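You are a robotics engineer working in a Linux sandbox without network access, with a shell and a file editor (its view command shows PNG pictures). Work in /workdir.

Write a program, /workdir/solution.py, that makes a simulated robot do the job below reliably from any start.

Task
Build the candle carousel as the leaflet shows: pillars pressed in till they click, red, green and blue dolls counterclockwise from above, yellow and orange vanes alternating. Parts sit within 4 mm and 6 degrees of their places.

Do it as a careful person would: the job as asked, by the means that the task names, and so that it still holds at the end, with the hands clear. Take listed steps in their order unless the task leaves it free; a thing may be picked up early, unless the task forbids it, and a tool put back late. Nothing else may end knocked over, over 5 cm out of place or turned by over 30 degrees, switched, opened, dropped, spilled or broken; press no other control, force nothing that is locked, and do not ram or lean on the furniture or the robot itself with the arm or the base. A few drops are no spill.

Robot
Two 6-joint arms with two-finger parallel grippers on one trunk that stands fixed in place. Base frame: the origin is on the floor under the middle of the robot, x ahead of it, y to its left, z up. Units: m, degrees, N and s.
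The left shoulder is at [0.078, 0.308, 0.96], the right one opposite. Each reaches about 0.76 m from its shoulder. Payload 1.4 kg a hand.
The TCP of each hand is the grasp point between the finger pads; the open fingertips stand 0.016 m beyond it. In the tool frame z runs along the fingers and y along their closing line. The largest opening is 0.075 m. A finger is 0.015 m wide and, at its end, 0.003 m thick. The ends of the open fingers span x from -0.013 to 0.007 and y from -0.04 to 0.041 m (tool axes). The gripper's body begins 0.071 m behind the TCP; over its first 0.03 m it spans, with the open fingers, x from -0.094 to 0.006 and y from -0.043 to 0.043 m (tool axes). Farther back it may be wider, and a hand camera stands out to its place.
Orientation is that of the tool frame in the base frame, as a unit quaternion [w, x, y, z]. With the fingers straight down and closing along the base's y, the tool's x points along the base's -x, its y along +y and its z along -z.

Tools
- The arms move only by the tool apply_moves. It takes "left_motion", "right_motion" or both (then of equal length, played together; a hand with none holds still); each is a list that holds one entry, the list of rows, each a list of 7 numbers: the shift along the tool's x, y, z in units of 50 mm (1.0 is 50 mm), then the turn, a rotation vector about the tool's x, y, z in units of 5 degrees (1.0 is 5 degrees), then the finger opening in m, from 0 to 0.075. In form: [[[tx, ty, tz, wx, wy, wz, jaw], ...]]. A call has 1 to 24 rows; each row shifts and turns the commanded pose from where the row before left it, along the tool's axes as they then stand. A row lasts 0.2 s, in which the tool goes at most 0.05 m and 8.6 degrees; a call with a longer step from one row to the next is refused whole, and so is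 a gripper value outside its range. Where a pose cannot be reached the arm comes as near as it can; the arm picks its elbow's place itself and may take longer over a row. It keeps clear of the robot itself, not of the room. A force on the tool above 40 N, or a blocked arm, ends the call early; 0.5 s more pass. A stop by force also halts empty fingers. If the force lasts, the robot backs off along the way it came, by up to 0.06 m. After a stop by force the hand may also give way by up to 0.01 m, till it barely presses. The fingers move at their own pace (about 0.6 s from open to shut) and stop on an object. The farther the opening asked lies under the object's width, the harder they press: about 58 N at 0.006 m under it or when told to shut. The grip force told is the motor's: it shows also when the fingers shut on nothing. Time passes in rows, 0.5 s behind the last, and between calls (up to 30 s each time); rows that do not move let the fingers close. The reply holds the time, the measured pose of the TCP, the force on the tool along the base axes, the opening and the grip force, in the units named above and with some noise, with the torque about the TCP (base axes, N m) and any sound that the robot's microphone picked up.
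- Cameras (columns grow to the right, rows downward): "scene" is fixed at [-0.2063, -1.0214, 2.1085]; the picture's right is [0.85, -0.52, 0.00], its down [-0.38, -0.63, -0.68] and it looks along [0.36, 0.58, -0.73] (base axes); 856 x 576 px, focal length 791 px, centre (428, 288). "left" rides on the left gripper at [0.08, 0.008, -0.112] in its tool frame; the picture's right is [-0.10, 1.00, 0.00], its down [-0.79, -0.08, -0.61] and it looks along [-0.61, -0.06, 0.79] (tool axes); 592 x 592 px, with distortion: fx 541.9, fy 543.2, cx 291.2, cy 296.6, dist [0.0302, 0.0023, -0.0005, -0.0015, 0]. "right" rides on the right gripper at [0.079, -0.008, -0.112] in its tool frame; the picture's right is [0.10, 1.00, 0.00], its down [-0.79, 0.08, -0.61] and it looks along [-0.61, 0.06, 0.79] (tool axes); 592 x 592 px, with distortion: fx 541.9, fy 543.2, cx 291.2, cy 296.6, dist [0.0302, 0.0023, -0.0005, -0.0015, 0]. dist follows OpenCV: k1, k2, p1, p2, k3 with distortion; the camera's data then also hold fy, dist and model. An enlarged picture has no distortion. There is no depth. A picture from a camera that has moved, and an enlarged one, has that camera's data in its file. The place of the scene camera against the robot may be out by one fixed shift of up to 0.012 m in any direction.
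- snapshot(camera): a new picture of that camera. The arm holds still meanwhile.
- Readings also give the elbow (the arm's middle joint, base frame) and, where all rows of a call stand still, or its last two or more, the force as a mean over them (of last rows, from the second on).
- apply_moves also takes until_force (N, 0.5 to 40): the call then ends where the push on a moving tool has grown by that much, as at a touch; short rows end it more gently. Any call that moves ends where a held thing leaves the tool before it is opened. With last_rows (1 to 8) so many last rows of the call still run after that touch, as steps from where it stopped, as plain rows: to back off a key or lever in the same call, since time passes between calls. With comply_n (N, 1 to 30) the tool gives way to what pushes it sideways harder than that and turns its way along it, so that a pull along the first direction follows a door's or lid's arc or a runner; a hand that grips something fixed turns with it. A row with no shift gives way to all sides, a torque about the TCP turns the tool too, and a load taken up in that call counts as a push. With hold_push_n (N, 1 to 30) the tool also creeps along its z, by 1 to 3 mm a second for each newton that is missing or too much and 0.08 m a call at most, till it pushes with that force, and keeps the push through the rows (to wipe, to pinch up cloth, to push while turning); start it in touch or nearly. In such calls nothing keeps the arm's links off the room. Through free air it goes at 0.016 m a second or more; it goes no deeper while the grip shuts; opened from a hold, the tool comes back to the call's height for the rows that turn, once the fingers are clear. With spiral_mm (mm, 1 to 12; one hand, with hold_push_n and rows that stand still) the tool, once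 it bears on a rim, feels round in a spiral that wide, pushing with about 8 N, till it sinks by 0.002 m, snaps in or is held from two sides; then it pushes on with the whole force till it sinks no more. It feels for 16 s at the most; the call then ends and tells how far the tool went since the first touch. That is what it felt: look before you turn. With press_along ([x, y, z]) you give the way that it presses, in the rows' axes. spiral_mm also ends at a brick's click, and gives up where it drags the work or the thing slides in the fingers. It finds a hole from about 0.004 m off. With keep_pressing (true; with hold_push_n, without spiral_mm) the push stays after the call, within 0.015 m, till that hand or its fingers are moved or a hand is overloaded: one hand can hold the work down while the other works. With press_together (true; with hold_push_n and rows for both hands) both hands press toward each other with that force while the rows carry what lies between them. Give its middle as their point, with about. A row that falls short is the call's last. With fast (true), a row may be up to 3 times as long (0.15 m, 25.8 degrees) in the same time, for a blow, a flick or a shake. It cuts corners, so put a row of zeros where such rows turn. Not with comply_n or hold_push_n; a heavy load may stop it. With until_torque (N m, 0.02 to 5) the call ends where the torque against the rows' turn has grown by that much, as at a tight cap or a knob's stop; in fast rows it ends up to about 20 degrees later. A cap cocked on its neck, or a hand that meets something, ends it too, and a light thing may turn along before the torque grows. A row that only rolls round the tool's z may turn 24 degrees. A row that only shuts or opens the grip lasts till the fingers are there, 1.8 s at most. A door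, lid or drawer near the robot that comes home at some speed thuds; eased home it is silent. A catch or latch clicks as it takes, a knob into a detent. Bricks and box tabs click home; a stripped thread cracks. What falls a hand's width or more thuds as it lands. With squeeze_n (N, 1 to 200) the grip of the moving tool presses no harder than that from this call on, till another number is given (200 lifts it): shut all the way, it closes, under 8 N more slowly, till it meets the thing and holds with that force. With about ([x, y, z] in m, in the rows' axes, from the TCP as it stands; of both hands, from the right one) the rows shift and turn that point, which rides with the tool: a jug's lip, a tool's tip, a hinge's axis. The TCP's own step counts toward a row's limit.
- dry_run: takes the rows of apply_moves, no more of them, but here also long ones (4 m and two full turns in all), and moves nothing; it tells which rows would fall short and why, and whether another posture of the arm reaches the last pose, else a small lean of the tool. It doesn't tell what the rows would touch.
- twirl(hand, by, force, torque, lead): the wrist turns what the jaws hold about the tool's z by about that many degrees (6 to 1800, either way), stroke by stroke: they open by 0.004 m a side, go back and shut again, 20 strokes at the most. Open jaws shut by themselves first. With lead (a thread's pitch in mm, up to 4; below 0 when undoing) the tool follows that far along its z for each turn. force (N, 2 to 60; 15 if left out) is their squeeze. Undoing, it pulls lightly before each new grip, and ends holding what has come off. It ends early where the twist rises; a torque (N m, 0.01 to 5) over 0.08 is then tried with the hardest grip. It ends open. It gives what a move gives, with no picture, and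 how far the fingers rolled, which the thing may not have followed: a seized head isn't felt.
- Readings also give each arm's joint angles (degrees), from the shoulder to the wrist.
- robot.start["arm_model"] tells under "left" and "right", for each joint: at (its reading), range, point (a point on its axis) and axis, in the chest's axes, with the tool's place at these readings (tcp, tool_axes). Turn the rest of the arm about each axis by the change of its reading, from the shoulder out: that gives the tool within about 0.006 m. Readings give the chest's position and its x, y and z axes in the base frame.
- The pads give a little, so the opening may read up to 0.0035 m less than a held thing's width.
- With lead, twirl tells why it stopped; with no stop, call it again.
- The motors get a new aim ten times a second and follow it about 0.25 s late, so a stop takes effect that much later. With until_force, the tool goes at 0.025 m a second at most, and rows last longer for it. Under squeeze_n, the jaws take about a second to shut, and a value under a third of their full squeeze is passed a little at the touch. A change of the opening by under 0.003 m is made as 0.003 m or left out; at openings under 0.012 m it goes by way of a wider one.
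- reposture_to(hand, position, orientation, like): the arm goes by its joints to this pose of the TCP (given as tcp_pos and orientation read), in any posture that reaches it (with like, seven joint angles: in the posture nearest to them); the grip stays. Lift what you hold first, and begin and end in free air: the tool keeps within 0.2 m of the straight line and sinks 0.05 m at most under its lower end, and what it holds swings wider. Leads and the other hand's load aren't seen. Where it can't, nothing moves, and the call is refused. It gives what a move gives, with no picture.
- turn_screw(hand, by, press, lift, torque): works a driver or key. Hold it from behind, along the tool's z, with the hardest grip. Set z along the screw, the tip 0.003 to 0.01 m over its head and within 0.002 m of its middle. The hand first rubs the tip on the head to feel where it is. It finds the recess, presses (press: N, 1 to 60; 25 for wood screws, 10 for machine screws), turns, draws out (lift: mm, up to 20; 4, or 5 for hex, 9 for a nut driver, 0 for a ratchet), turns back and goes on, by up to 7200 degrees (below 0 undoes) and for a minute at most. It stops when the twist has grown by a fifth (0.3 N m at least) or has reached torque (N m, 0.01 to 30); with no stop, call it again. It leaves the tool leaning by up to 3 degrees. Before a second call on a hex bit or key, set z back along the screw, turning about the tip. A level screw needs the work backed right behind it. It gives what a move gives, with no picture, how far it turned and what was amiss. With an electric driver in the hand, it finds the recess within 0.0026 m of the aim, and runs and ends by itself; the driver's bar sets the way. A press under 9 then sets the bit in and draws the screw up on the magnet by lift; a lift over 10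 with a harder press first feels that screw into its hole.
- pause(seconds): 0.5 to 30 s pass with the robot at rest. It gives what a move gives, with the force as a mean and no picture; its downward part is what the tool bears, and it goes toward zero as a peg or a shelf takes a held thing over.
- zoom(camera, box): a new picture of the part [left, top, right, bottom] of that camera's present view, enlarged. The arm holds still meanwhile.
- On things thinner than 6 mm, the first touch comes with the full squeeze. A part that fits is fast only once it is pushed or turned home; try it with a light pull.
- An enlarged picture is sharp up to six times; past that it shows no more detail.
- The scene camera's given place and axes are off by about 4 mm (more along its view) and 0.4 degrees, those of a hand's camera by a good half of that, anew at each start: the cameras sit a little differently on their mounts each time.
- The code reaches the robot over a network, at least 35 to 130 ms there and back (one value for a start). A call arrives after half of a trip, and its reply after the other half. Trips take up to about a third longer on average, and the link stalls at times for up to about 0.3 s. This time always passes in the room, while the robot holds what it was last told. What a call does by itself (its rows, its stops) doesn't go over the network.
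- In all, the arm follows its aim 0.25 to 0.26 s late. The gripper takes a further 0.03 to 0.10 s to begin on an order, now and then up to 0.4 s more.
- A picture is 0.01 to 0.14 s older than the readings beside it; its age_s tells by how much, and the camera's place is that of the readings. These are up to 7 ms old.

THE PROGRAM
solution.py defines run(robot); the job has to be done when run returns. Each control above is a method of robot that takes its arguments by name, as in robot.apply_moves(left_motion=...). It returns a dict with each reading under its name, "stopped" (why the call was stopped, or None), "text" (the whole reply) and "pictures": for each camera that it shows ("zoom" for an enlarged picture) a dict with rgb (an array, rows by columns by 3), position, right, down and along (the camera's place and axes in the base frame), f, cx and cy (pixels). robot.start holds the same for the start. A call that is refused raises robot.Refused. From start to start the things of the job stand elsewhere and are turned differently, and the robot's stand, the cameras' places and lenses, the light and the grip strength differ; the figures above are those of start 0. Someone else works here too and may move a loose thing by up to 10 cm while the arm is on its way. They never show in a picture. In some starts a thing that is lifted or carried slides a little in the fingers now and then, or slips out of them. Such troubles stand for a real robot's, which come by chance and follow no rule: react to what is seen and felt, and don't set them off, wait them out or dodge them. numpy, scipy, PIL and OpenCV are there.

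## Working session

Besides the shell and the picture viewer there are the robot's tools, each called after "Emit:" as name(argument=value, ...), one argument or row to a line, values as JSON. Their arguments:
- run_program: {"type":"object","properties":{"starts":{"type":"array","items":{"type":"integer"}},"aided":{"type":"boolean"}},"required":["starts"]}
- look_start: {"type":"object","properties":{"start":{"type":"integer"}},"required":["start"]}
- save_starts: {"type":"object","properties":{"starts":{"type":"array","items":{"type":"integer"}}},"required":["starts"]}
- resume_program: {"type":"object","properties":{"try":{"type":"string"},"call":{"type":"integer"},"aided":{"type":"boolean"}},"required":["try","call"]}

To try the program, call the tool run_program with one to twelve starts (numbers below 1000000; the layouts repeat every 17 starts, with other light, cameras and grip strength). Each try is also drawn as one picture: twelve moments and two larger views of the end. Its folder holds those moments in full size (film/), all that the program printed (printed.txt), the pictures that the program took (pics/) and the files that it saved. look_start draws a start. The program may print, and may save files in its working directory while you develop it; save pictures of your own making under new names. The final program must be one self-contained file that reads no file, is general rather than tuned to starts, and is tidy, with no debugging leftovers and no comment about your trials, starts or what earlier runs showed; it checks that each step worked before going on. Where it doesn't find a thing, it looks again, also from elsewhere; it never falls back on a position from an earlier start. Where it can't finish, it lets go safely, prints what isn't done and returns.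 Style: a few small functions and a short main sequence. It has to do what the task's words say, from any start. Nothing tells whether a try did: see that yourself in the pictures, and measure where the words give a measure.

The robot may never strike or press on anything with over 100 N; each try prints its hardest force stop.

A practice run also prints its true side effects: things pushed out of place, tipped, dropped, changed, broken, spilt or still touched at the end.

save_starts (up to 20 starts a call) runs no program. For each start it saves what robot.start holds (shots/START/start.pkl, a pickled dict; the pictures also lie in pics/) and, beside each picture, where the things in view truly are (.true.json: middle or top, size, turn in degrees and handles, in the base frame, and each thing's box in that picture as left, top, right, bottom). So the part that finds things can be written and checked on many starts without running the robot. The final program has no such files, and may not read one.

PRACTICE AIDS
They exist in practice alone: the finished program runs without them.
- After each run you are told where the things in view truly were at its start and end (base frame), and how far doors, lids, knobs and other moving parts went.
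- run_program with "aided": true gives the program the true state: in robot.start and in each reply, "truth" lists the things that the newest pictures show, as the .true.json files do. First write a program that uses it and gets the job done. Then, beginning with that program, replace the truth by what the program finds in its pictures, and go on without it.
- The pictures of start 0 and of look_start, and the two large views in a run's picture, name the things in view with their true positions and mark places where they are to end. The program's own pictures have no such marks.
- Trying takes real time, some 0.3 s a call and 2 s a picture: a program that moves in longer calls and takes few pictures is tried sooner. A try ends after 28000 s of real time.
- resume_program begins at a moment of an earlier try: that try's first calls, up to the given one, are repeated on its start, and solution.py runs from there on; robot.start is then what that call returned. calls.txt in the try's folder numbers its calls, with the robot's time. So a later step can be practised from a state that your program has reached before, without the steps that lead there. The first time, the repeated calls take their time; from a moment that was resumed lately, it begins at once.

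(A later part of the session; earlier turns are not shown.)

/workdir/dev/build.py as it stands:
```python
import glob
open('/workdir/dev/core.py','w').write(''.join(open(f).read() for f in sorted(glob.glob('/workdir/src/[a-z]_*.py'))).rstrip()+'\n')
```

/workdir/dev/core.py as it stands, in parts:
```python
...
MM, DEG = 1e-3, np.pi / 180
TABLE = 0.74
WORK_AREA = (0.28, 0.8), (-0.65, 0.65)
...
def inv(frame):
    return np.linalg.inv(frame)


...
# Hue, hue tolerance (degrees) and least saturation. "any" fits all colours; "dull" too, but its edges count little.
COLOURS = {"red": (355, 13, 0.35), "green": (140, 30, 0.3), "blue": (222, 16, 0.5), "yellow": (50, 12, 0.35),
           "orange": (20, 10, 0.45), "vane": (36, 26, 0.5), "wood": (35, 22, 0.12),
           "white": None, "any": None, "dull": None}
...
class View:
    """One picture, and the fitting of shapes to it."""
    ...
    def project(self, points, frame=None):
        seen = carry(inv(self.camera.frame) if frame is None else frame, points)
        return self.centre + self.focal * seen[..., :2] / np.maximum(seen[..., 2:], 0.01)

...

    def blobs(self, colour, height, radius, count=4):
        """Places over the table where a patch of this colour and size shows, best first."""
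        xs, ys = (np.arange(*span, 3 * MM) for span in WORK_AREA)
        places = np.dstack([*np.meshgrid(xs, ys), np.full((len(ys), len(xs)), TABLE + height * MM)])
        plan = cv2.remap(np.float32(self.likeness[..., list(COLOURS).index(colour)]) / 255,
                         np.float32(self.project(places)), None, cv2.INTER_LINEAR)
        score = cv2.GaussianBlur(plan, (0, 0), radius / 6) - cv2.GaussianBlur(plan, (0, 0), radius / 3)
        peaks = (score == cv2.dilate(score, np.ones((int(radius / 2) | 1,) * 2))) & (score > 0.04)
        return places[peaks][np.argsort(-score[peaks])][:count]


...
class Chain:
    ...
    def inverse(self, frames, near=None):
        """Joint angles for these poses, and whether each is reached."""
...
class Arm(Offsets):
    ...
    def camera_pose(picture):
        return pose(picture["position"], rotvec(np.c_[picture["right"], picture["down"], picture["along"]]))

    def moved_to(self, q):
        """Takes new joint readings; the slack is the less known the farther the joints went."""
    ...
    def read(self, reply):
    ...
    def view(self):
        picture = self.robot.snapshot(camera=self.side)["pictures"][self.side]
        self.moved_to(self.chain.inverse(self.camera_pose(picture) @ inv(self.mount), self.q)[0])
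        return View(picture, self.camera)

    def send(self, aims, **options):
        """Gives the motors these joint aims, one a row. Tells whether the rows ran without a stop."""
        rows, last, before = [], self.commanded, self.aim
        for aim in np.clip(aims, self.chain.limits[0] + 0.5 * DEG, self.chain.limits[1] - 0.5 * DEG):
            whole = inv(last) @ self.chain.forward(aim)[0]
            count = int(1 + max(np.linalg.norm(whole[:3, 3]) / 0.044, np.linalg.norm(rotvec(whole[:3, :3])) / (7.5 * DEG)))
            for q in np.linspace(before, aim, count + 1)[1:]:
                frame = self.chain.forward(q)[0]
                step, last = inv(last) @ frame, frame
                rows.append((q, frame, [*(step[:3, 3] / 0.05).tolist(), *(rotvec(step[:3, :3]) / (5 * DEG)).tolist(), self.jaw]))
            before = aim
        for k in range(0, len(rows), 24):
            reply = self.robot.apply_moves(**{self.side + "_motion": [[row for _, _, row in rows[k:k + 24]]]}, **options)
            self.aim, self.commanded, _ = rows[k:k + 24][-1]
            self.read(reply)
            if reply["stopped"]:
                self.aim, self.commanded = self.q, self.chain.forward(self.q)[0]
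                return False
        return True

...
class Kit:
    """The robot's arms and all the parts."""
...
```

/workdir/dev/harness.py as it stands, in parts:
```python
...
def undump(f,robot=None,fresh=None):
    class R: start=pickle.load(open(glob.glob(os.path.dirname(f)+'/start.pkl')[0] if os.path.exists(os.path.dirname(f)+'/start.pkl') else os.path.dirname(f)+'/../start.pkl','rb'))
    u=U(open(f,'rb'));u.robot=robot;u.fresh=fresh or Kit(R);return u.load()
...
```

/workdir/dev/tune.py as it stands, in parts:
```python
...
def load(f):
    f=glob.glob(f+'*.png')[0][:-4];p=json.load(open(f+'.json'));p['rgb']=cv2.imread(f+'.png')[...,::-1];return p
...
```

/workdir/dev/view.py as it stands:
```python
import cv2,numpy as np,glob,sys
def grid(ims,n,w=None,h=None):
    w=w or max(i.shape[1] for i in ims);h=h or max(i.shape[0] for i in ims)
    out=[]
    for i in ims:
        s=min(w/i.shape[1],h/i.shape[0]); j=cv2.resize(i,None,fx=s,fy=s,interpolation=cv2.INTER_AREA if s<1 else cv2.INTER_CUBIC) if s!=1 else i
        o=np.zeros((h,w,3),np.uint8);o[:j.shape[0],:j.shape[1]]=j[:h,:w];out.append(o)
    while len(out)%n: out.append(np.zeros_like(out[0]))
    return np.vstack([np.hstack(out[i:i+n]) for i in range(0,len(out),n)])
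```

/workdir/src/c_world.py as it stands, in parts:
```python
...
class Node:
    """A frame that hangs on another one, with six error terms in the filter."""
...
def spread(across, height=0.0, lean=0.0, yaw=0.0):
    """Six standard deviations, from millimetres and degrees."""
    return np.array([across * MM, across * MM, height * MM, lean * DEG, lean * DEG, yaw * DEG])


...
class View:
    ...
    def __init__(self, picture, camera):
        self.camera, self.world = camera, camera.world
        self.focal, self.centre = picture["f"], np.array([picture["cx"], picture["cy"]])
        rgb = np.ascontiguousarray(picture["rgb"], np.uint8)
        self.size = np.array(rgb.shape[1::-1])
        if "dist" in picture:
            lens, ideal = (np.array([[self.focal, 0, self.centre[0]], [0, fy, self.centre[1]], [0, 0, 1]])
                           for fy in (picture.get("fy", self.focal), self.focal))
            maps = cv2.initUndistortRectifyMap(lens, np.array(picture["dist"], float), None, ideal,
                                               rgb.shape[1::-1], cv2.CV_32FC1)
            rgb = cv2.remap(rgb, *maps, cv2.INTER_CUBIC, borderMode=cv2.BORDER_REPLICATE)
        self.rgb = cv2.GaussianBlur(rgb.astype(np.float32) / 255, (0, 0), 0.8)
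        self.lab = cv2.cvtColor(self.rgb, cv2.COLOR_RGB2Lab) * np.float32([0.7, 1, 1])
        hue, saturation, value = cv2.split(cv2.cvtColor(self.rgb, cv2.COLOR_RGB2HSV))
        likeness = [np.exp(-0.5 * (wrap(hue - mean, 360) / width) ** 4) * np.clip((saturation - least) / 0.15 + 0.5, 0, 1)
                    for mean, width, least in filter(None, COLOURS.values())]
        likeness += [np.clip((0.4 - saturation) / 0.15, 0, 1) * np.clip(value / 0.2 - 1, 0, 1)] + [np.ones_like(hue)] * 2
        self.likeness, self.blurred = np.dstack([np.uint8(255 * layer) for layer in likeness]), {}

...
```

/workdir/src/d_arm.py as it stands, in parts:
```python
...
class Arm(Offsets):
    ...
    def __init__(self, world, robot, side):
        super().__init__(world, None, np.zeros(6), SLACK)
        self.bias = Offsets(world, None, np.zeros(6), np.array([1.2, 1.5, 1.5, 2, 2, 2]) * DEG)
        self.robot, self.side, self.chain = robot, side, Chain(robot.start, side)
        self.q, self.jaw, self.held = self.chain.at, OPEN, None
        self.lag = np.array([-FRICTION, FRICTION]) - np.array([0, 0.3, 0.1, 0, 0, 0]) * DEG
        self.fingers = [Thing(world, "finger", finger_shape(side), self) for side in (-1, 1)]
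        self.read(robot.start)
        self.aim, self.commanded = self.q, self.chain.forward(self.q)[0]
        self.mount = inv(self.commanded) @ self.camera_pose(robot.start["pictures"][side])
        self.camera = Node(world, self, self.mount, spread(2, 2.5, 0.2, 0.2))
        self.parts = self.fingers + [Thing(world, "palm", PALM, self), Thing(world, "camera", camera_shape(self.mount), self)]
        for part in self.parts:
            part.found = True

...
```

View /tmp/v/b.png

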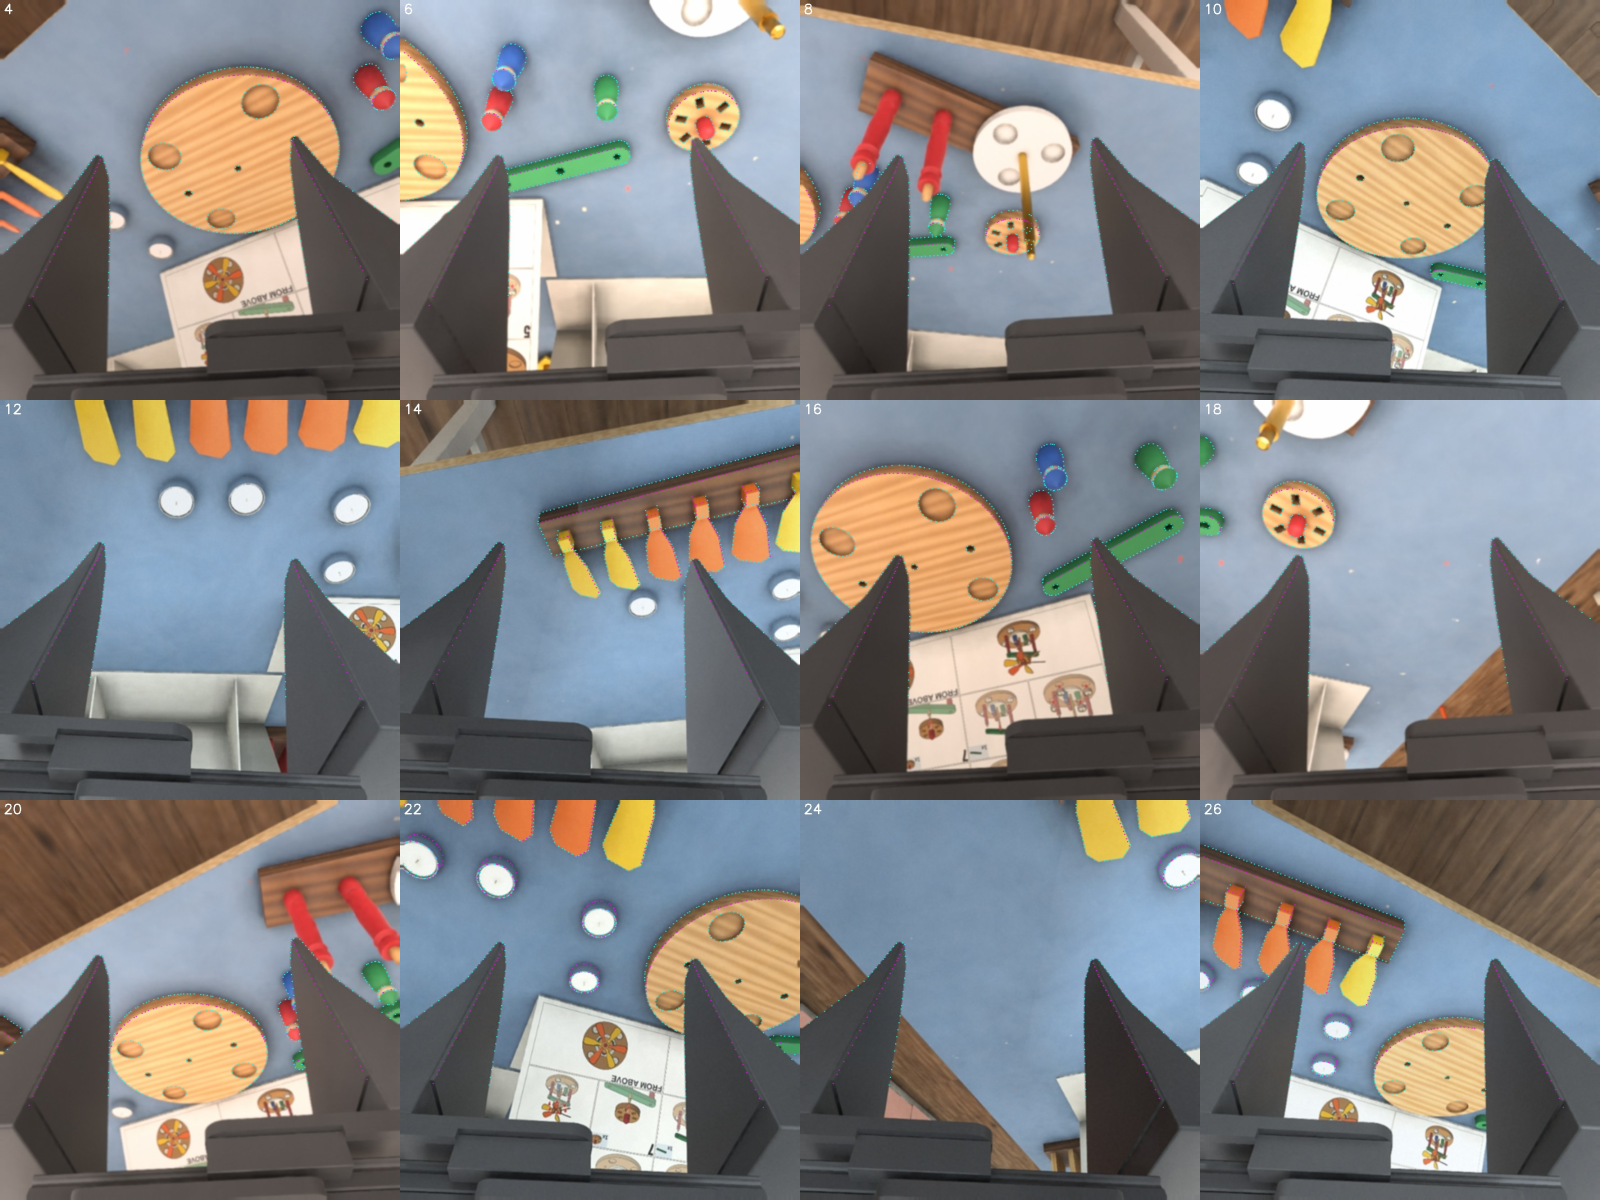

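View /tmp/v/a.png

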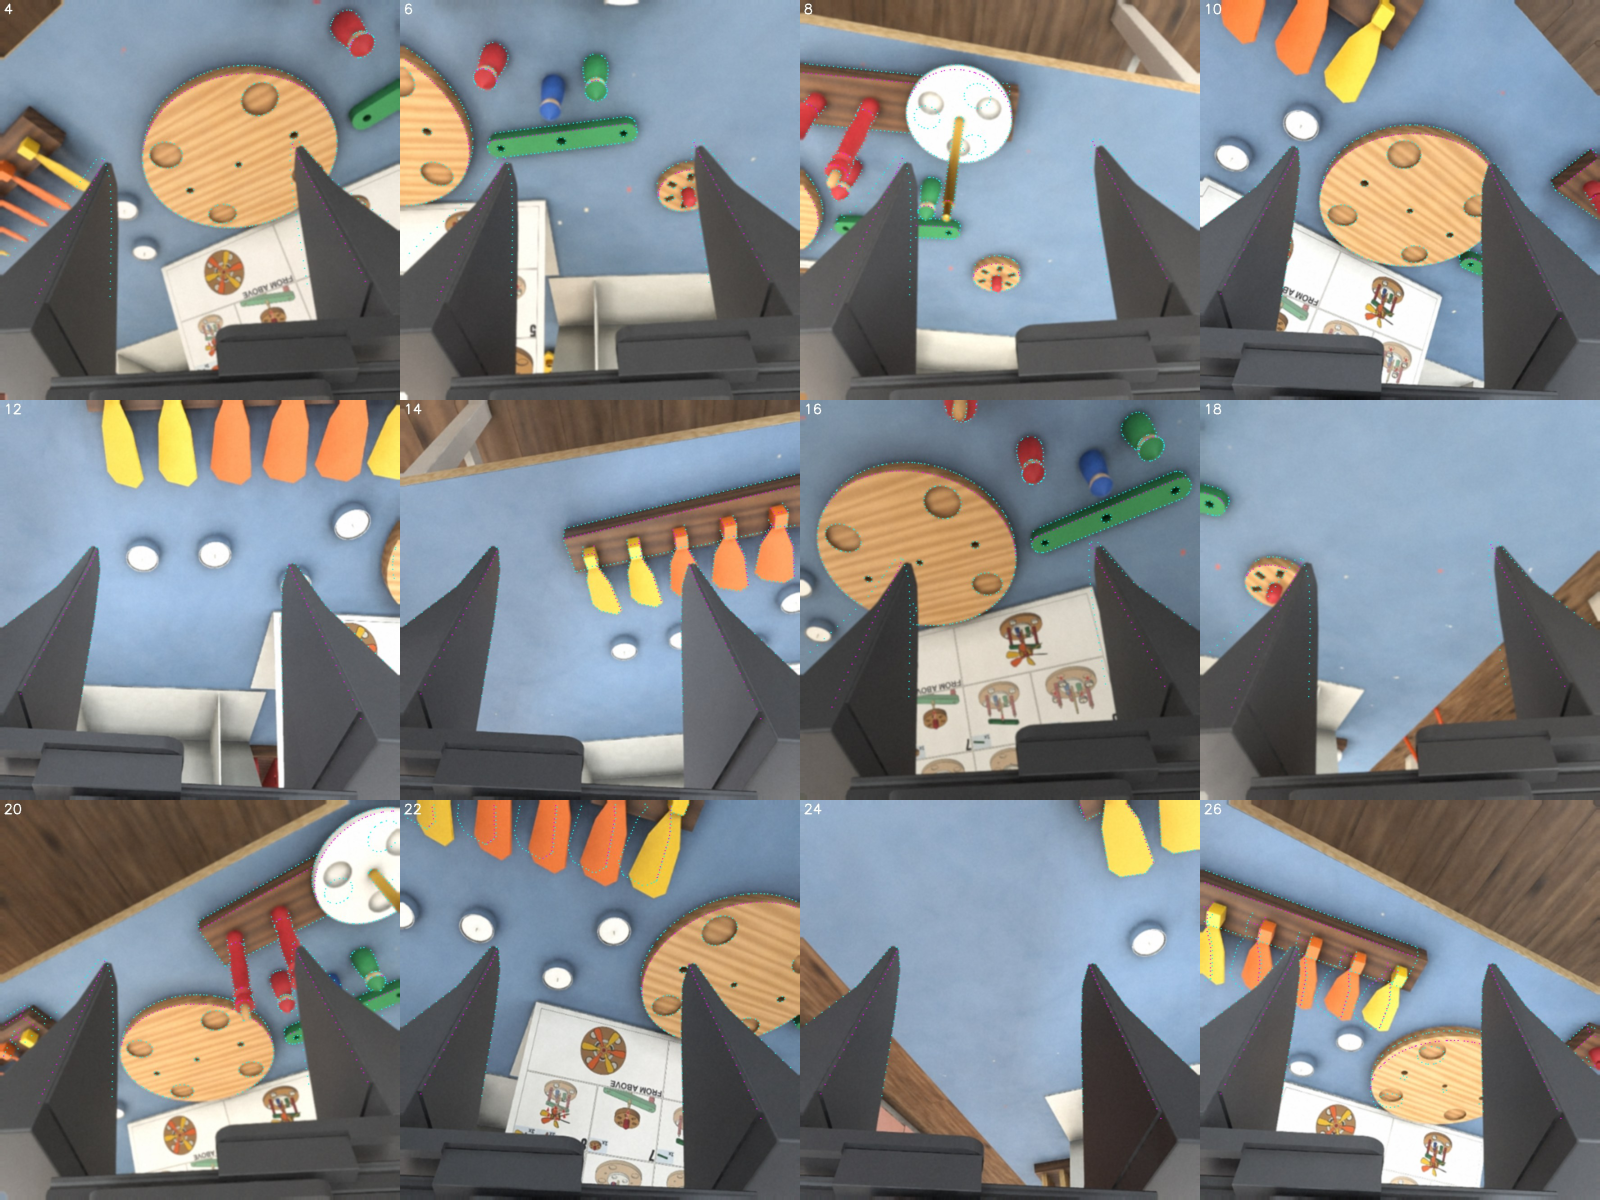

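```bash
cd /workdir/dev; cat > rp.py <<'E'
from harness import *
import harness
from view import grid
harness.log=core.log=lambda *a:None
def D(run): return glob.glob('/workdir/runs/'+run)[0]
def recs(run):
    o=[]
    with open(D(run)+'/rec.pkl','rb') as f:
        while True:
            try: o.append(pickle.load(f))
            except EOFError: return o
def pic(run,n):
    f=glob.glob(D(run)+'/pics/%03d_*.png'%n)[0][:-4];p=json.load(open(f+'.json'));p['rgb']=cv2.imread(f+'.png')[...,::-1];return p,f.split('_')[-1]
def start(run): return pickle.load(open(D(run)+'/start.pkl','rb'))
def state(run,n):
    k=undump(D(run)+'/st/%04d.pkl'%n);p,h=pic(run,n);return k,View(p,getattr(k,h).camera)
def replay(run):
    class R: start=globals()['start'](run)
    kit=Kit(R);yield kit
    for n,name,k,r in recs(run):
        if name=='apply_moves': (kit.left if 'left_motion' in k else kit.right).read(r)
        elif name=='snapshot':
            a=getattr(kit,k['camera']);p,_=pic(run,n);a.moved_to(a.chain.inverse(a.camera_pose(p)@inv(a.mount),a.q)[0]);v=View(p,a.camera);v.fits=[];v.n=n;v.arm=a;yield v
def alltruth(run):
    T={}
    for n,name,k,r in recs(run):
        for t in r.get('truth',[]): T[(t['name'],tuple(t['centre']))]=t
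    return list(T.values())
E
cat > t5.py <<'E'
from rp import *
for s in range(17):
    st=pickle.load(open(f'../shots/{s}/start.pkl','rb'));o=[]
    for h in('left','right'):
        im=cv2.GaussianBlur(st['pictures'][h]['rgb'].astype(np.float32)/255,(0,0),1.5);hsv=cv2.cvtColor(im,cv2.COLOR_RGB2HSV)
        f=np.vstack([im[400:480,110:145].reshape(-1,3),im[400:480,460:500].reshape(-1,3)]);f=np.median(f,0)
        tb=(abs(hsv[...,0]-215)<25)&(hsv[...,1]>.12)&(hsv[...,2]>.35)
        g=im/(f/f.mean());h2=cv2.cvtColor(g.astype(np.float32),cv2.COLOR_RGB2HSV)
        o.append('%s %s | %s | %s'%((f*255).round(),np.percentile(hsv[tb][:,0],[5,95]).round(),(100*np.percentile(hsv[tb][:,1],[5,50,95])).round(),(100*np.percentile(h2[tb][:,1],[5,50,95])).round()))
    print(s,'   '.join(o))
E
python3 t5.py; python3 -c "
from rp import *
r=recs('011_start0')[3][3];print(r.keys(),str(r.get('truth'))[:300]);print(recs('011_start0')[2][3]['text'])"
```

```text
0 [79. 72. 69.] [211. 215.] | [14. 16. 20.] | [24. 26. 29.]   [76. 79. 83.] [209. 211.] | [24. 30. 32.] | [17. 24. 26.]
1 [62. 60. 61.] [210. 213.] | [20. 23. 25.] | [22. 25. 27.]   [81. 86. 89.] [209. 212.] | [23. 30. 32.] | [16. 23. 26.]
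2 [73. 73. 77.] [210. 212.] | [23. 28. 30.] | [19. 24. 26.]   [101. 103. 103.] [208. 212.] | [18. 26. 28.] | [17. 24. 27.]
3 [69. 70. 72.] [209. 211.] | [23. 27. 29.] | [19. 23. 26.]   [73. 78. 83.] [208. 211.] | [22. 31. 34.] | [11. 22. 25.]
4 [76. 75. 76.] [209. 212.] | [23. 26. 28.] | [23. 26. 28.]   [84. 87. 91.] [211. 215.] | [21. 28. 31.] | [14. 22. 26.]
5 [77. 74. 71.] [207. 211.] | [19. 23. 27.] | [26. 30. 33.]   [92. 94. 98.] [211. 214.] | [21. 28. 31.] | [16. 23. 27.]
6 [69. 68. 70.] [209. 212.] | [22. 25. 27.] | [21. 24. 26.]   [92. 93. 94.] [208. 212.] | [18. 25. 27.] | [16. 23. 25.]
7 [71. 69. 73.] [210. 213.] | [23. 26. 29.] | [21. 25. 27.]   [67. 73. 79.] [207. 212.] | [13. 33. 36.] | [ 2. 22. 25.]
8 [75. 74. 75.] [208. 211.] | [23. 28. 31.] | [24. 28. 31.]   [80. 84. 87.] [207. 210.] | [24. 30. 33.] | [18. 25. 27.]
9 [62. 64. 67.] [208. 210.] | [26. 30. 32.] | [20. 24. 27.]   [76. 81. 85.] [209. 211.] | [23. 30. 33.] | [15. 23. 25.]
10 [84. 87. 89.] [208. 212.] | [17. 31. 33.] | [12. 26. 28.]   [71. 77. 83.] [204. 211.] | [12. 33. 36.] | [ 2. 21. 24.]
11 [66. 68. 70.] [209. 212.] | [24. 28. 31.] | [20. 24. 26.]   [90. 89. 87.] [208. 211.] | [16. 22. 24.] | [19. 24. 26.]
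12 [71. 73. 76.] [208. 210.] | [25. 29. 31.] | [20. 24. 26.]   [53. 49. 50.] [206. 211.] | [21. 24. 28.] | [25. 28. 32.]
13 [87. 92. 94.] [197. 208.] | [20. 27. 31.] | [14. 21. 25.]   [60. 53. 52.] [206. 210.] | [15. 18. 23.] | [27. 29. 33.]
14 [74. 76. 77.] [208. 211.] | [24. 29. 31.] | [22. 27. 29.]   [107. 108. 109.] [208. 212.] | [18. 24. 27.] | [17. 23. 26.]
15 [71. 71. 73.] [209. 212.] | [23. 27. 29.] | [20. 24. 26.]   [75. 77. 79.] [208. 211.] | [23. 28. 31.] | [19. 24. 27.]
16 [79. 83. 85.] [209. 212.] | [25. 31. 33.] | [20. 26. 28.]   [57. 55. 57.] [205. 210.] | [24. 27. 30.] | [25. 28. 31.]
dict_keys(['stopped', 'text', 'taken', 'truth']) [{'name': 'carousel base', 'centre': [0.562, 0.048, 0.75], 'size': [0.233, 0.233, 0.02], 'yaw': -90.0, 'tilt': 0, 'foot_top_z': [0.74, 0.76]}, {'name': 'doll turntable', 'centre': [0.415, 0.415, 0.834], 'size': [0.108, 0.108, 0.173], 'yaw': -104.0, 'tilt': 0, 'foot_top_z': [0.747, 0.92], 'handles': 
time: 8.1
left_tcp_pos: [0.3816, 0.1143, 1.0085]
left_orientation: [0.052, 0.253, 0.966, -0.021]
left_force: [-8.4, 4.3, -4.9]
left_mean force: [-8.25, 4.65, -4.97]
left_torque: [-0.08, -0.02, 0.01]
left_finger_gap: 0.0749
left_grip_force: 0.1
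left_joint angles: [29.6, 27.8, 0.0, 62.5, 83.4, 89.2, 0.4]
left_elbow: [0.1851, 0.229, 1.1931]
right_tcp_pos: [0.2874, -0.1713, 1.0127]
right_orientation: [0.041, -0.255, 0.966, 0.012]
right_force: [7.3, 2.7, 4.0]
right_mean force: [6.81, 2.44, 4.05]
right_torque: [0.05, 0.16, -0.09]
right_finger_gap: 0.0749
right_grip_force: 0.1
right_joint angles: [29.5, 3.2, 0.0, 93.2, 78.7, 89.9, -0.1]
right_elbow: [0.0901, -0.2829, 1.224]
left joints allow a turn about the tool's z of: [120.0, -120.0]
chest position: [-0.0001, -0.0001, 0.9599]
chest axes: [[1.0, 0.0, 0.0], [0.0, 1.0, 0.0], [0.0, 0.0, 1.0]]
```

```bash
cd /workdir; python3 - <<'E'
p='src/c_world.py';s=open(p).read()
s=s.replace('''cv2.GaussianBlur(rgb.astype(np.float32) / 255, (0, 0), 0.8)''','''cv2.GaussianBlur(np.minimum(rgb * camera.gains, 1), (0, 0), 0.8)''')
s=s.replace('''np.clip((0.4 - saturation) / 0.15, 0, 1) * np.clip(value / 0.2 - 1, 0, 1)''','''np.clip((0.22 - saturation) / 0.1, 0, 1) * np.clip(value / 0.2 - 2, 0, 1)''')
open(p,'w').write(s)
p='src/d_arm.py';s=open(p).read()
s=s.replace('''        self.mount = inv(self.commanded) @ self.camera_pose(robot.start["pictures"][side])
        self.camera = Node(world, self, self.mount, spread(2, 2.5, 0.2, 0.2))
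''','''        picture = robot.start["pictures"][side]
        self.mount = inv(self.commanded) @ self.camera_pose(picture)
        self.camera = Node(world, self, self.mount, spread(2, 2.5, 0.2, 0.2))
        grey = picture["rgb"][-80:].mean((0, 1))  # the gripper's body fills the picture's lower edge
        self.camera.gains = np.float32(grey.min() / grey / 255)
''')
open(p,'w').write(s)
E
cd dev; python3 build.py; cat > t5.py <<'E'
from rp import *
ims=[]
for run,ns in(('011_start0',(6,8,12)),('011_start5',(6,12)),('011_start2',(12,14)),('011_start16',(8,))):
    for v in replay(run):
        if isinstance(v,View) and v.n in ns:
            L=v.likeness;hsv=cv2.cvtColor(v.rgb,cv2.COLOR_RGB2HSV)
            ims+=[(v.rgb[...,::-1]*255).astype(np.uint8),np.dstack([L[...,2],L[...,7],L[...,5]//2+L[...,0]//2])]
            m=(abs(hsv[...,0]-222)<15)&(hsv[...,1]>.42)
            if m.sum()>200: print(run,v.n,np.percentile(hsv[m][:,0],[10,50,90]),100*np.percentile(hsv[m][:,1],[10,50,90]))
cv2.imwrite('/tmp/v/a.png',grid(ims,4,330,330))
E
python3 t5.py
```

```text
Traceback (most recent call last):
  File "/workdir/dev/t5.py", line 4, in <module>
    for v in replay(run):
             ~~~~~~^^^^^
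  File "/workdir/dev/rp.py", line 23, in replay
    a=getattr(kit,k['camera']);p,_=pic(run,n);a.moved_to(a.chain.inverse(a.camera_pose(p)@inv(a.mount),a.q)[0]);v=View(p,a.camera);v.fits=[];v.n=n;v.arm=a;yield v
                                   ~~~^^^^^^^
  File "/workdir/dev/rp.py", line 13, in pic
    f=glob.glob(D(run)+'/pics/%03d_*.png'%n)[0][:-4];p=json.load(open(f+'.json'));p['rgb']=cv2.imread(f+'.png')[...,::-1];return p,f.split('_')[-1]
      ~~~~~~~~~~~~~~~~~~~~~~~~~~~~~~~~~~~~~~^^^
IndexError: list index out of range
```

View /tmp/v/a.png

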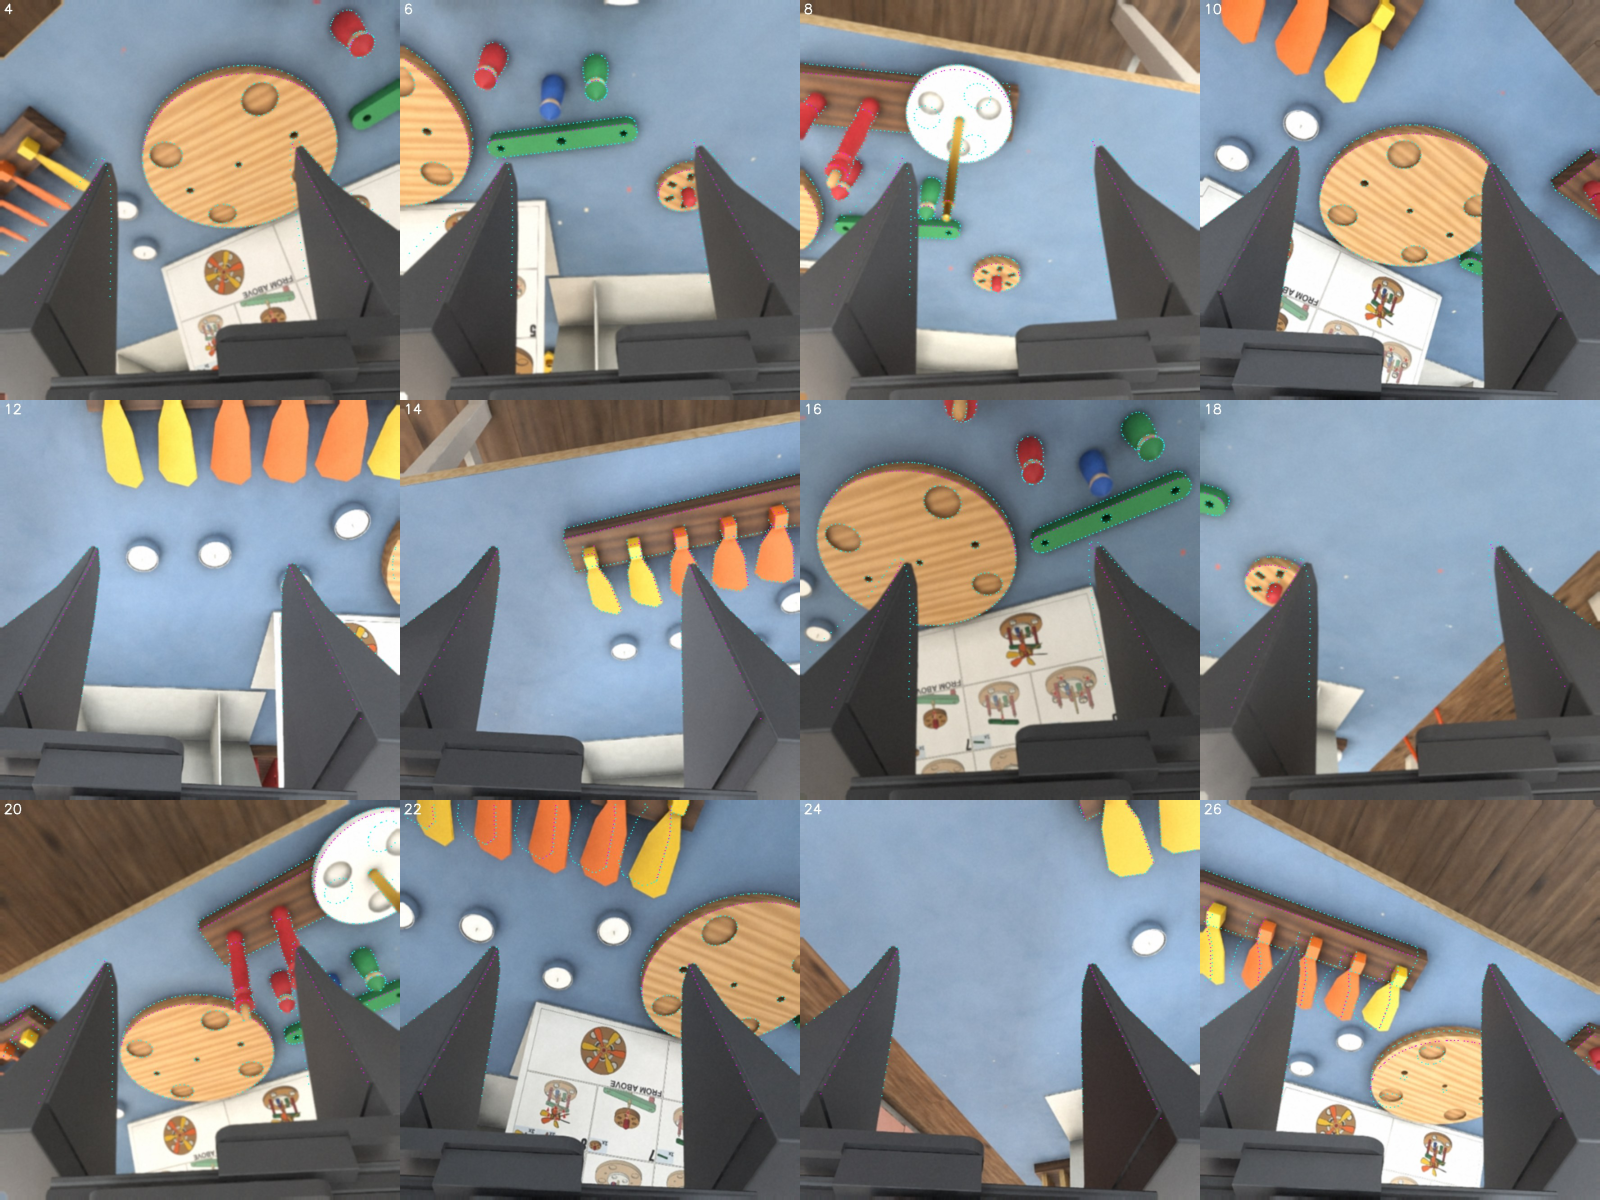

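```bash
cd /workdir; ls runs/011_start0/pics | tr '\n' ' '; cat runs/011_start0/calls.txt | tr '\n' ';'
```

```text
000_left.json 000_left.png 000_right.json 000_right.png 000_scene.json 000_scene.png 005_left.json 005_left.png 008_left.json 008_left.png 011_left.json 011_left.png 014_right.json 014_right.png 017_right.json 017_right.png 020_right.json 020_right.png 023_left.json 023_left.png 026_left.json 026_left.png 029_left.json 029_left.png 031_right.json 031_right.png 034_right.json 034_right.png 037_right.json 037_right.png 1 2.4 s apply_moves;2 4.7 s apply_moves;3 8.1 s apply_moves;4 8.2 s snapshot;5 18.6 s apply_moves;6 18.7 s snapshot;7 27.6 s apply_moves;8 27.6 s snapshot;9 36.3 s apply_moves;10 36.4 s snapshot;11 44.9 s apply_moves;12 45.0 s snapshot;13 53.2 s apply_moves;14 53.3 s snapshot;15 60.7 s apply_moves;16 60.8 s snapshot;17 67.7 s apply_moves;18 67.7 s snapshot;19 75.3 s apply_moves;20 75.4 s snapshot;21 80.2 s apply_moves;22 80.2 s snapshot;23 87.2 s apply_moves;24 87.3 s snapshot;25 94.3 s apply_moves;26 94.3 s snapshot;
```

```bash
cd /workdir/dev; python3 - <<'E'
s=open('rp.py').read()
s=s.replace("def recs(run):","@functools.cache\ndef recs(run):")
s=s.replace("f=glob.glob(D(run)+'/pics/%03d_*.png'%n)[0][:-4];","N=[r[0] for r in recs(run) if r[1] in('snapshot','zoom')];f=sorted(glob.glob(D(run)+'/pics/*.png'),key=lambda f:int(f.split('/')[-1].split('_')[0]))[N.index(n)-len(N)][:-4];")
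open('rp.py','w').write(s)
E
python3 t5.py
```

```text
011_start0 6 [219.  219.4 220.4] [50.4 61.2 65.3]
011_start0 8 [219.4 220.  222.7] [48.3 57.1 64.3]
011_start5 6 [219.6 220.3 221.4] [50.1 63.6 68.4]
011_start16 8 [218.1 219.3 220.6] [50.4 60.5 66.2]
```

View /tmp/v/a.png

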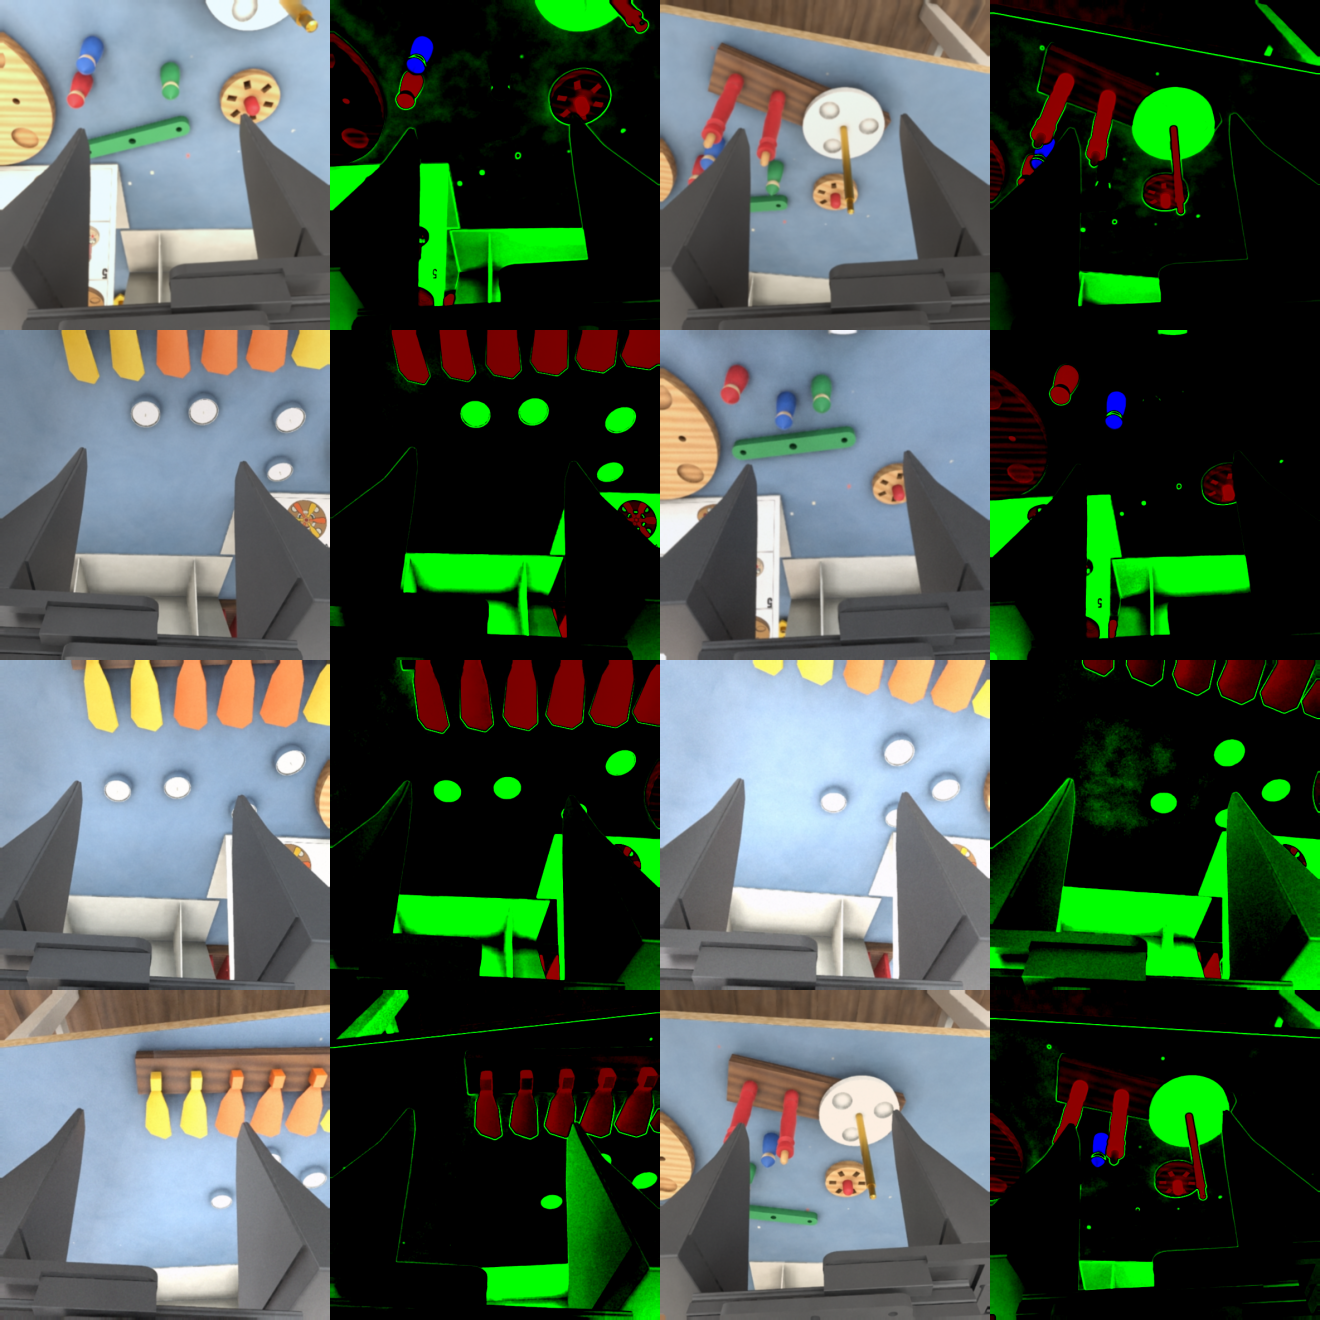

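```bash
cd /workdir; python3 - <<'E'
p='src/c_world.py';s=open(p).read()
a=s.index('    def blobs');b=len(s)
s=s[:a]+'''    def blobs(self, colour, height, radius, least):
        """Places over the table where this colour fills a circle so much more than the ring round it, best first."""
        cell = max(radius / 7, 2.5)
        xs, ys = (np.arange(*span, cell * MM) for span in WORK_AREA)
        places = np.dstack([*np.meshgrid(xs, ys), np.full((len(ys), len(xs)), TABLE + height * MM)])
        plan = cv2.remap(np.float32(self.likeness[..., list(COLOURS).index(colour)]) / 255,
                         np.float32(self.project(places)), None, cv2.INTER_LINEAR)
        distance = np.hypot(*np.mgrid[-12:13, -12:13]) * cell / radius
        circle, around = distance < 1, (distance > 1.2) & (distance < 1.6)
        score = cv2.filter2D(plan, -1, circle / circle.sum() - around / around.sum(), borderType=cv2.BORDER_CONSTANT)
        score = cv2.GaussianBlur(score, (0, 0), 1)
        peaks = (score == cv2.dilate(score, np.ones((15, 15)))) & (score > least)
        return places[peaks][np.argsort(-score[peaks])]


'''
open(p,'w').write(s)
p='src/b_shapes.py';s=open(p).read()
s=s.replace('''"blue": (222, 16, 0.5), "yellow": (50, 12, 0.35),
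           "orange": (20, 10, 0.45), "vane": (36, 26, 0.5)''','''"blue": (222, 16, 0.42), "yellow": (52, 12, 0.3),
           "orange": (22, 12, 0.35), "vane": (38, 28, 0.38)''')
open(p,'w').write(s)
E
cd dev; python3 build.py; cat > t5.py <<'E'
from rp import *
import core
for run in('011_start0','011_start5','011_start2','011_start16'):
    T=alltruth(run);it=replay(run);kit=next(it);out={}
    for v in it:
        for t,nm in((kit.base,'base'),(kit.holder,'turntable'),(kit.bridge,'bridge'),(kit.hub,'hub'),(kit.dolls[0],'red'),(kit.dolls[1],'green c'),(kit.dolls[2],'blue'),(kit.lights[0],'tea'),(kit.rack,'vane')):
            P=np.array([x['centre'] for x in T if nm in x['name']]);P=P.mean(0)[None] if nm=='vane' else P
            o=out.setdefault(nm,[[],[]]);seen=[]
            for th in np.arange(.9,.1,-.1):
                B=v.blobs(*t.patch[:3],th)
                for b in B[len(seen):]:
                    d=np.linalg.norm((P-b)[:,:2],axis=1).min();seen.append(b)
                    if d<(.09 if nm=='vane' else .05): o[0].append('%.0f/%.0f'%(th*10,d*1e3))
                    else: o[1].append(int(round(th*10)))
    print(run)
    for k,o in out.items(): print('  ',k,' '.join(o[0]),'| false',np.bincount(o[1],minlength=9)[1:])
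E
python3 t5.py
```

```text
011_start0
   base 7/11 8/27 7/19 7/4 6/42 | false [0 6 3 1 0 0 0 1]
   turntable 2/47 7/12 | false [0 6 0 3 6 5 1 0]
   bridge 4/25 5/46 | false [0 4 1 1 3 0 0 0]
   hub 7/4 6/12 8/12 | false [ 0 18 32 19 12  3  1  0]
   red 6/3 5/13 3/14 5/5 5/4 | false [0 0 1 7 7 0 0 0]
   green c 5/8 7/15 5/5 3/26 6/3 | false [0 0 0 2 7 7 1 0]
   blue 5/2 5/6 4/15 5/6 3/7 | false [0 0 0 0 0 0 0 0]
   tea 8/9 6/6 9/18 8/23 9/13 9/13 9/18 9/23 9/25 9/39 8/31 5/41 6/9 9/12 9/18 8/13 8/14 8/21 9/23 8/28 3/12 2/34 | false [ 0 30 21 45  7  5  0  0]
   vane 3/19 4/50 | false [0 2 0 0 0 3 1 2]
011_start5
   base 8/14 7/32 7/20 8/32 6/31 | false [0 7 2 2 0 0 1 0]
   turntable 8/6 6/17 | false [0 2 2 4 5 6 2 0]
   bridge 4/39 3/45 4/44 3/45 | false [0 0 2 2 0 0 0 0]
   hub 5/19 7/28 6/19 | false [ 0  6 31 19 17  5  0  0]
   red 5/7 5/3 6/20 3/33 6/3 7/19 3/29 4/39 | false [0 1 0 4 8 0 0 0]
   green c 5/1 7/16 5/3 7/16 | false [0 0 0 2 2 7 3 0]
   blue 5/9 5/12 | false [0 0 0 0 0 0 0 0]
   tea 9/18 8/15 8/11 8/18 9/36 8/31 8/31 5/45 8/17 4/15 4/28 3/41 9/15 8/21 8/23 4/7 9/42 8/40 8/49 | false [ 0 44 18 52 12  2  1  1]
   vane 2/42 3/48 2/42 3/27 | false [0 0 1 0 1 1 0 4]
011_start2
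   base 7/15 7/18 7/15 7/17 6/4 7/50 | false [0 8 3 2 0 0 0 0]
   turntable 3/30 7/5 3/36 | false [0 4 5 5 4 4 2 0]
   bridge 4/50 4/44 5/33 4/19 2/39 | false [0 2 2 0 0 0 0 0]
   hub 7/10 6/14 7/2 | false [ 0 23 31 18 14  1  2  0]
   red 6/22 7/6 2/19 6/17 5/17 4/31 | false [0 0 1 5 9 0 0 0]
   green c 6/4 6/17 6/35 | false [0 0 0 3 3 7 0 1]
   blue 5/21 6/7 6/5 3/46 4/16 6/20 3/30 | false [0 0 0 0 0 0 0 0]
   tea 7/6 7/7 2/46 9/17 8/18 5/26 8/23 8/25 8/31 5/32 8/42 7/47 3/34 2/33 2/45 8/8 7/9 3/41 3/43 9/18 9/17 8/23 8/23 8/36 3/18 2/42 | false [ 0 61 35 39  7  1  0  0]
   vane 3/10 3/58 | false [0 2 1 1 0 1 2 2]
011_start16
   base 8/9 7/38 7/7 7/7 6/38 5/44 | false [ 0 12  6  3  0  0  0  0]
   turntable 3/46 7/11 3/49 | false [0 3 3 9 4 2 0 0]
   bridge 4/27 5/21 5/26 | false [0 2 0 2 2 0 0 0]
   hub 7/7 6/21 7/19 | false [ 0 22 37 19 14  2  0  0]
   red 5/18 6/14 6/10 | false [0 1 0 5 8 0 0 0]
   green c 4/20 6/11 2/28 5/9 | false [0 1 2 4 7 3 0 0]
   blue 5/13 6/16 6/44 5/5 4/12 3/36 | false [0 0 1 0 0 0 0 0]
   tea 8/19 8/20 8/29 4/29 3/35 8/23 8/21 7/22 4/34 6/21 2/22 6/33 5/32 4/34 6/27 6/33 6/29 4/17 2/46 8/45 7/33 3/14 2/34 | false [ 0 46 37 28  9  3  1  2]
   vane 2/18 4/58 2/62 4/63 | false [0 2 0 0 1 2 0 3]
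```

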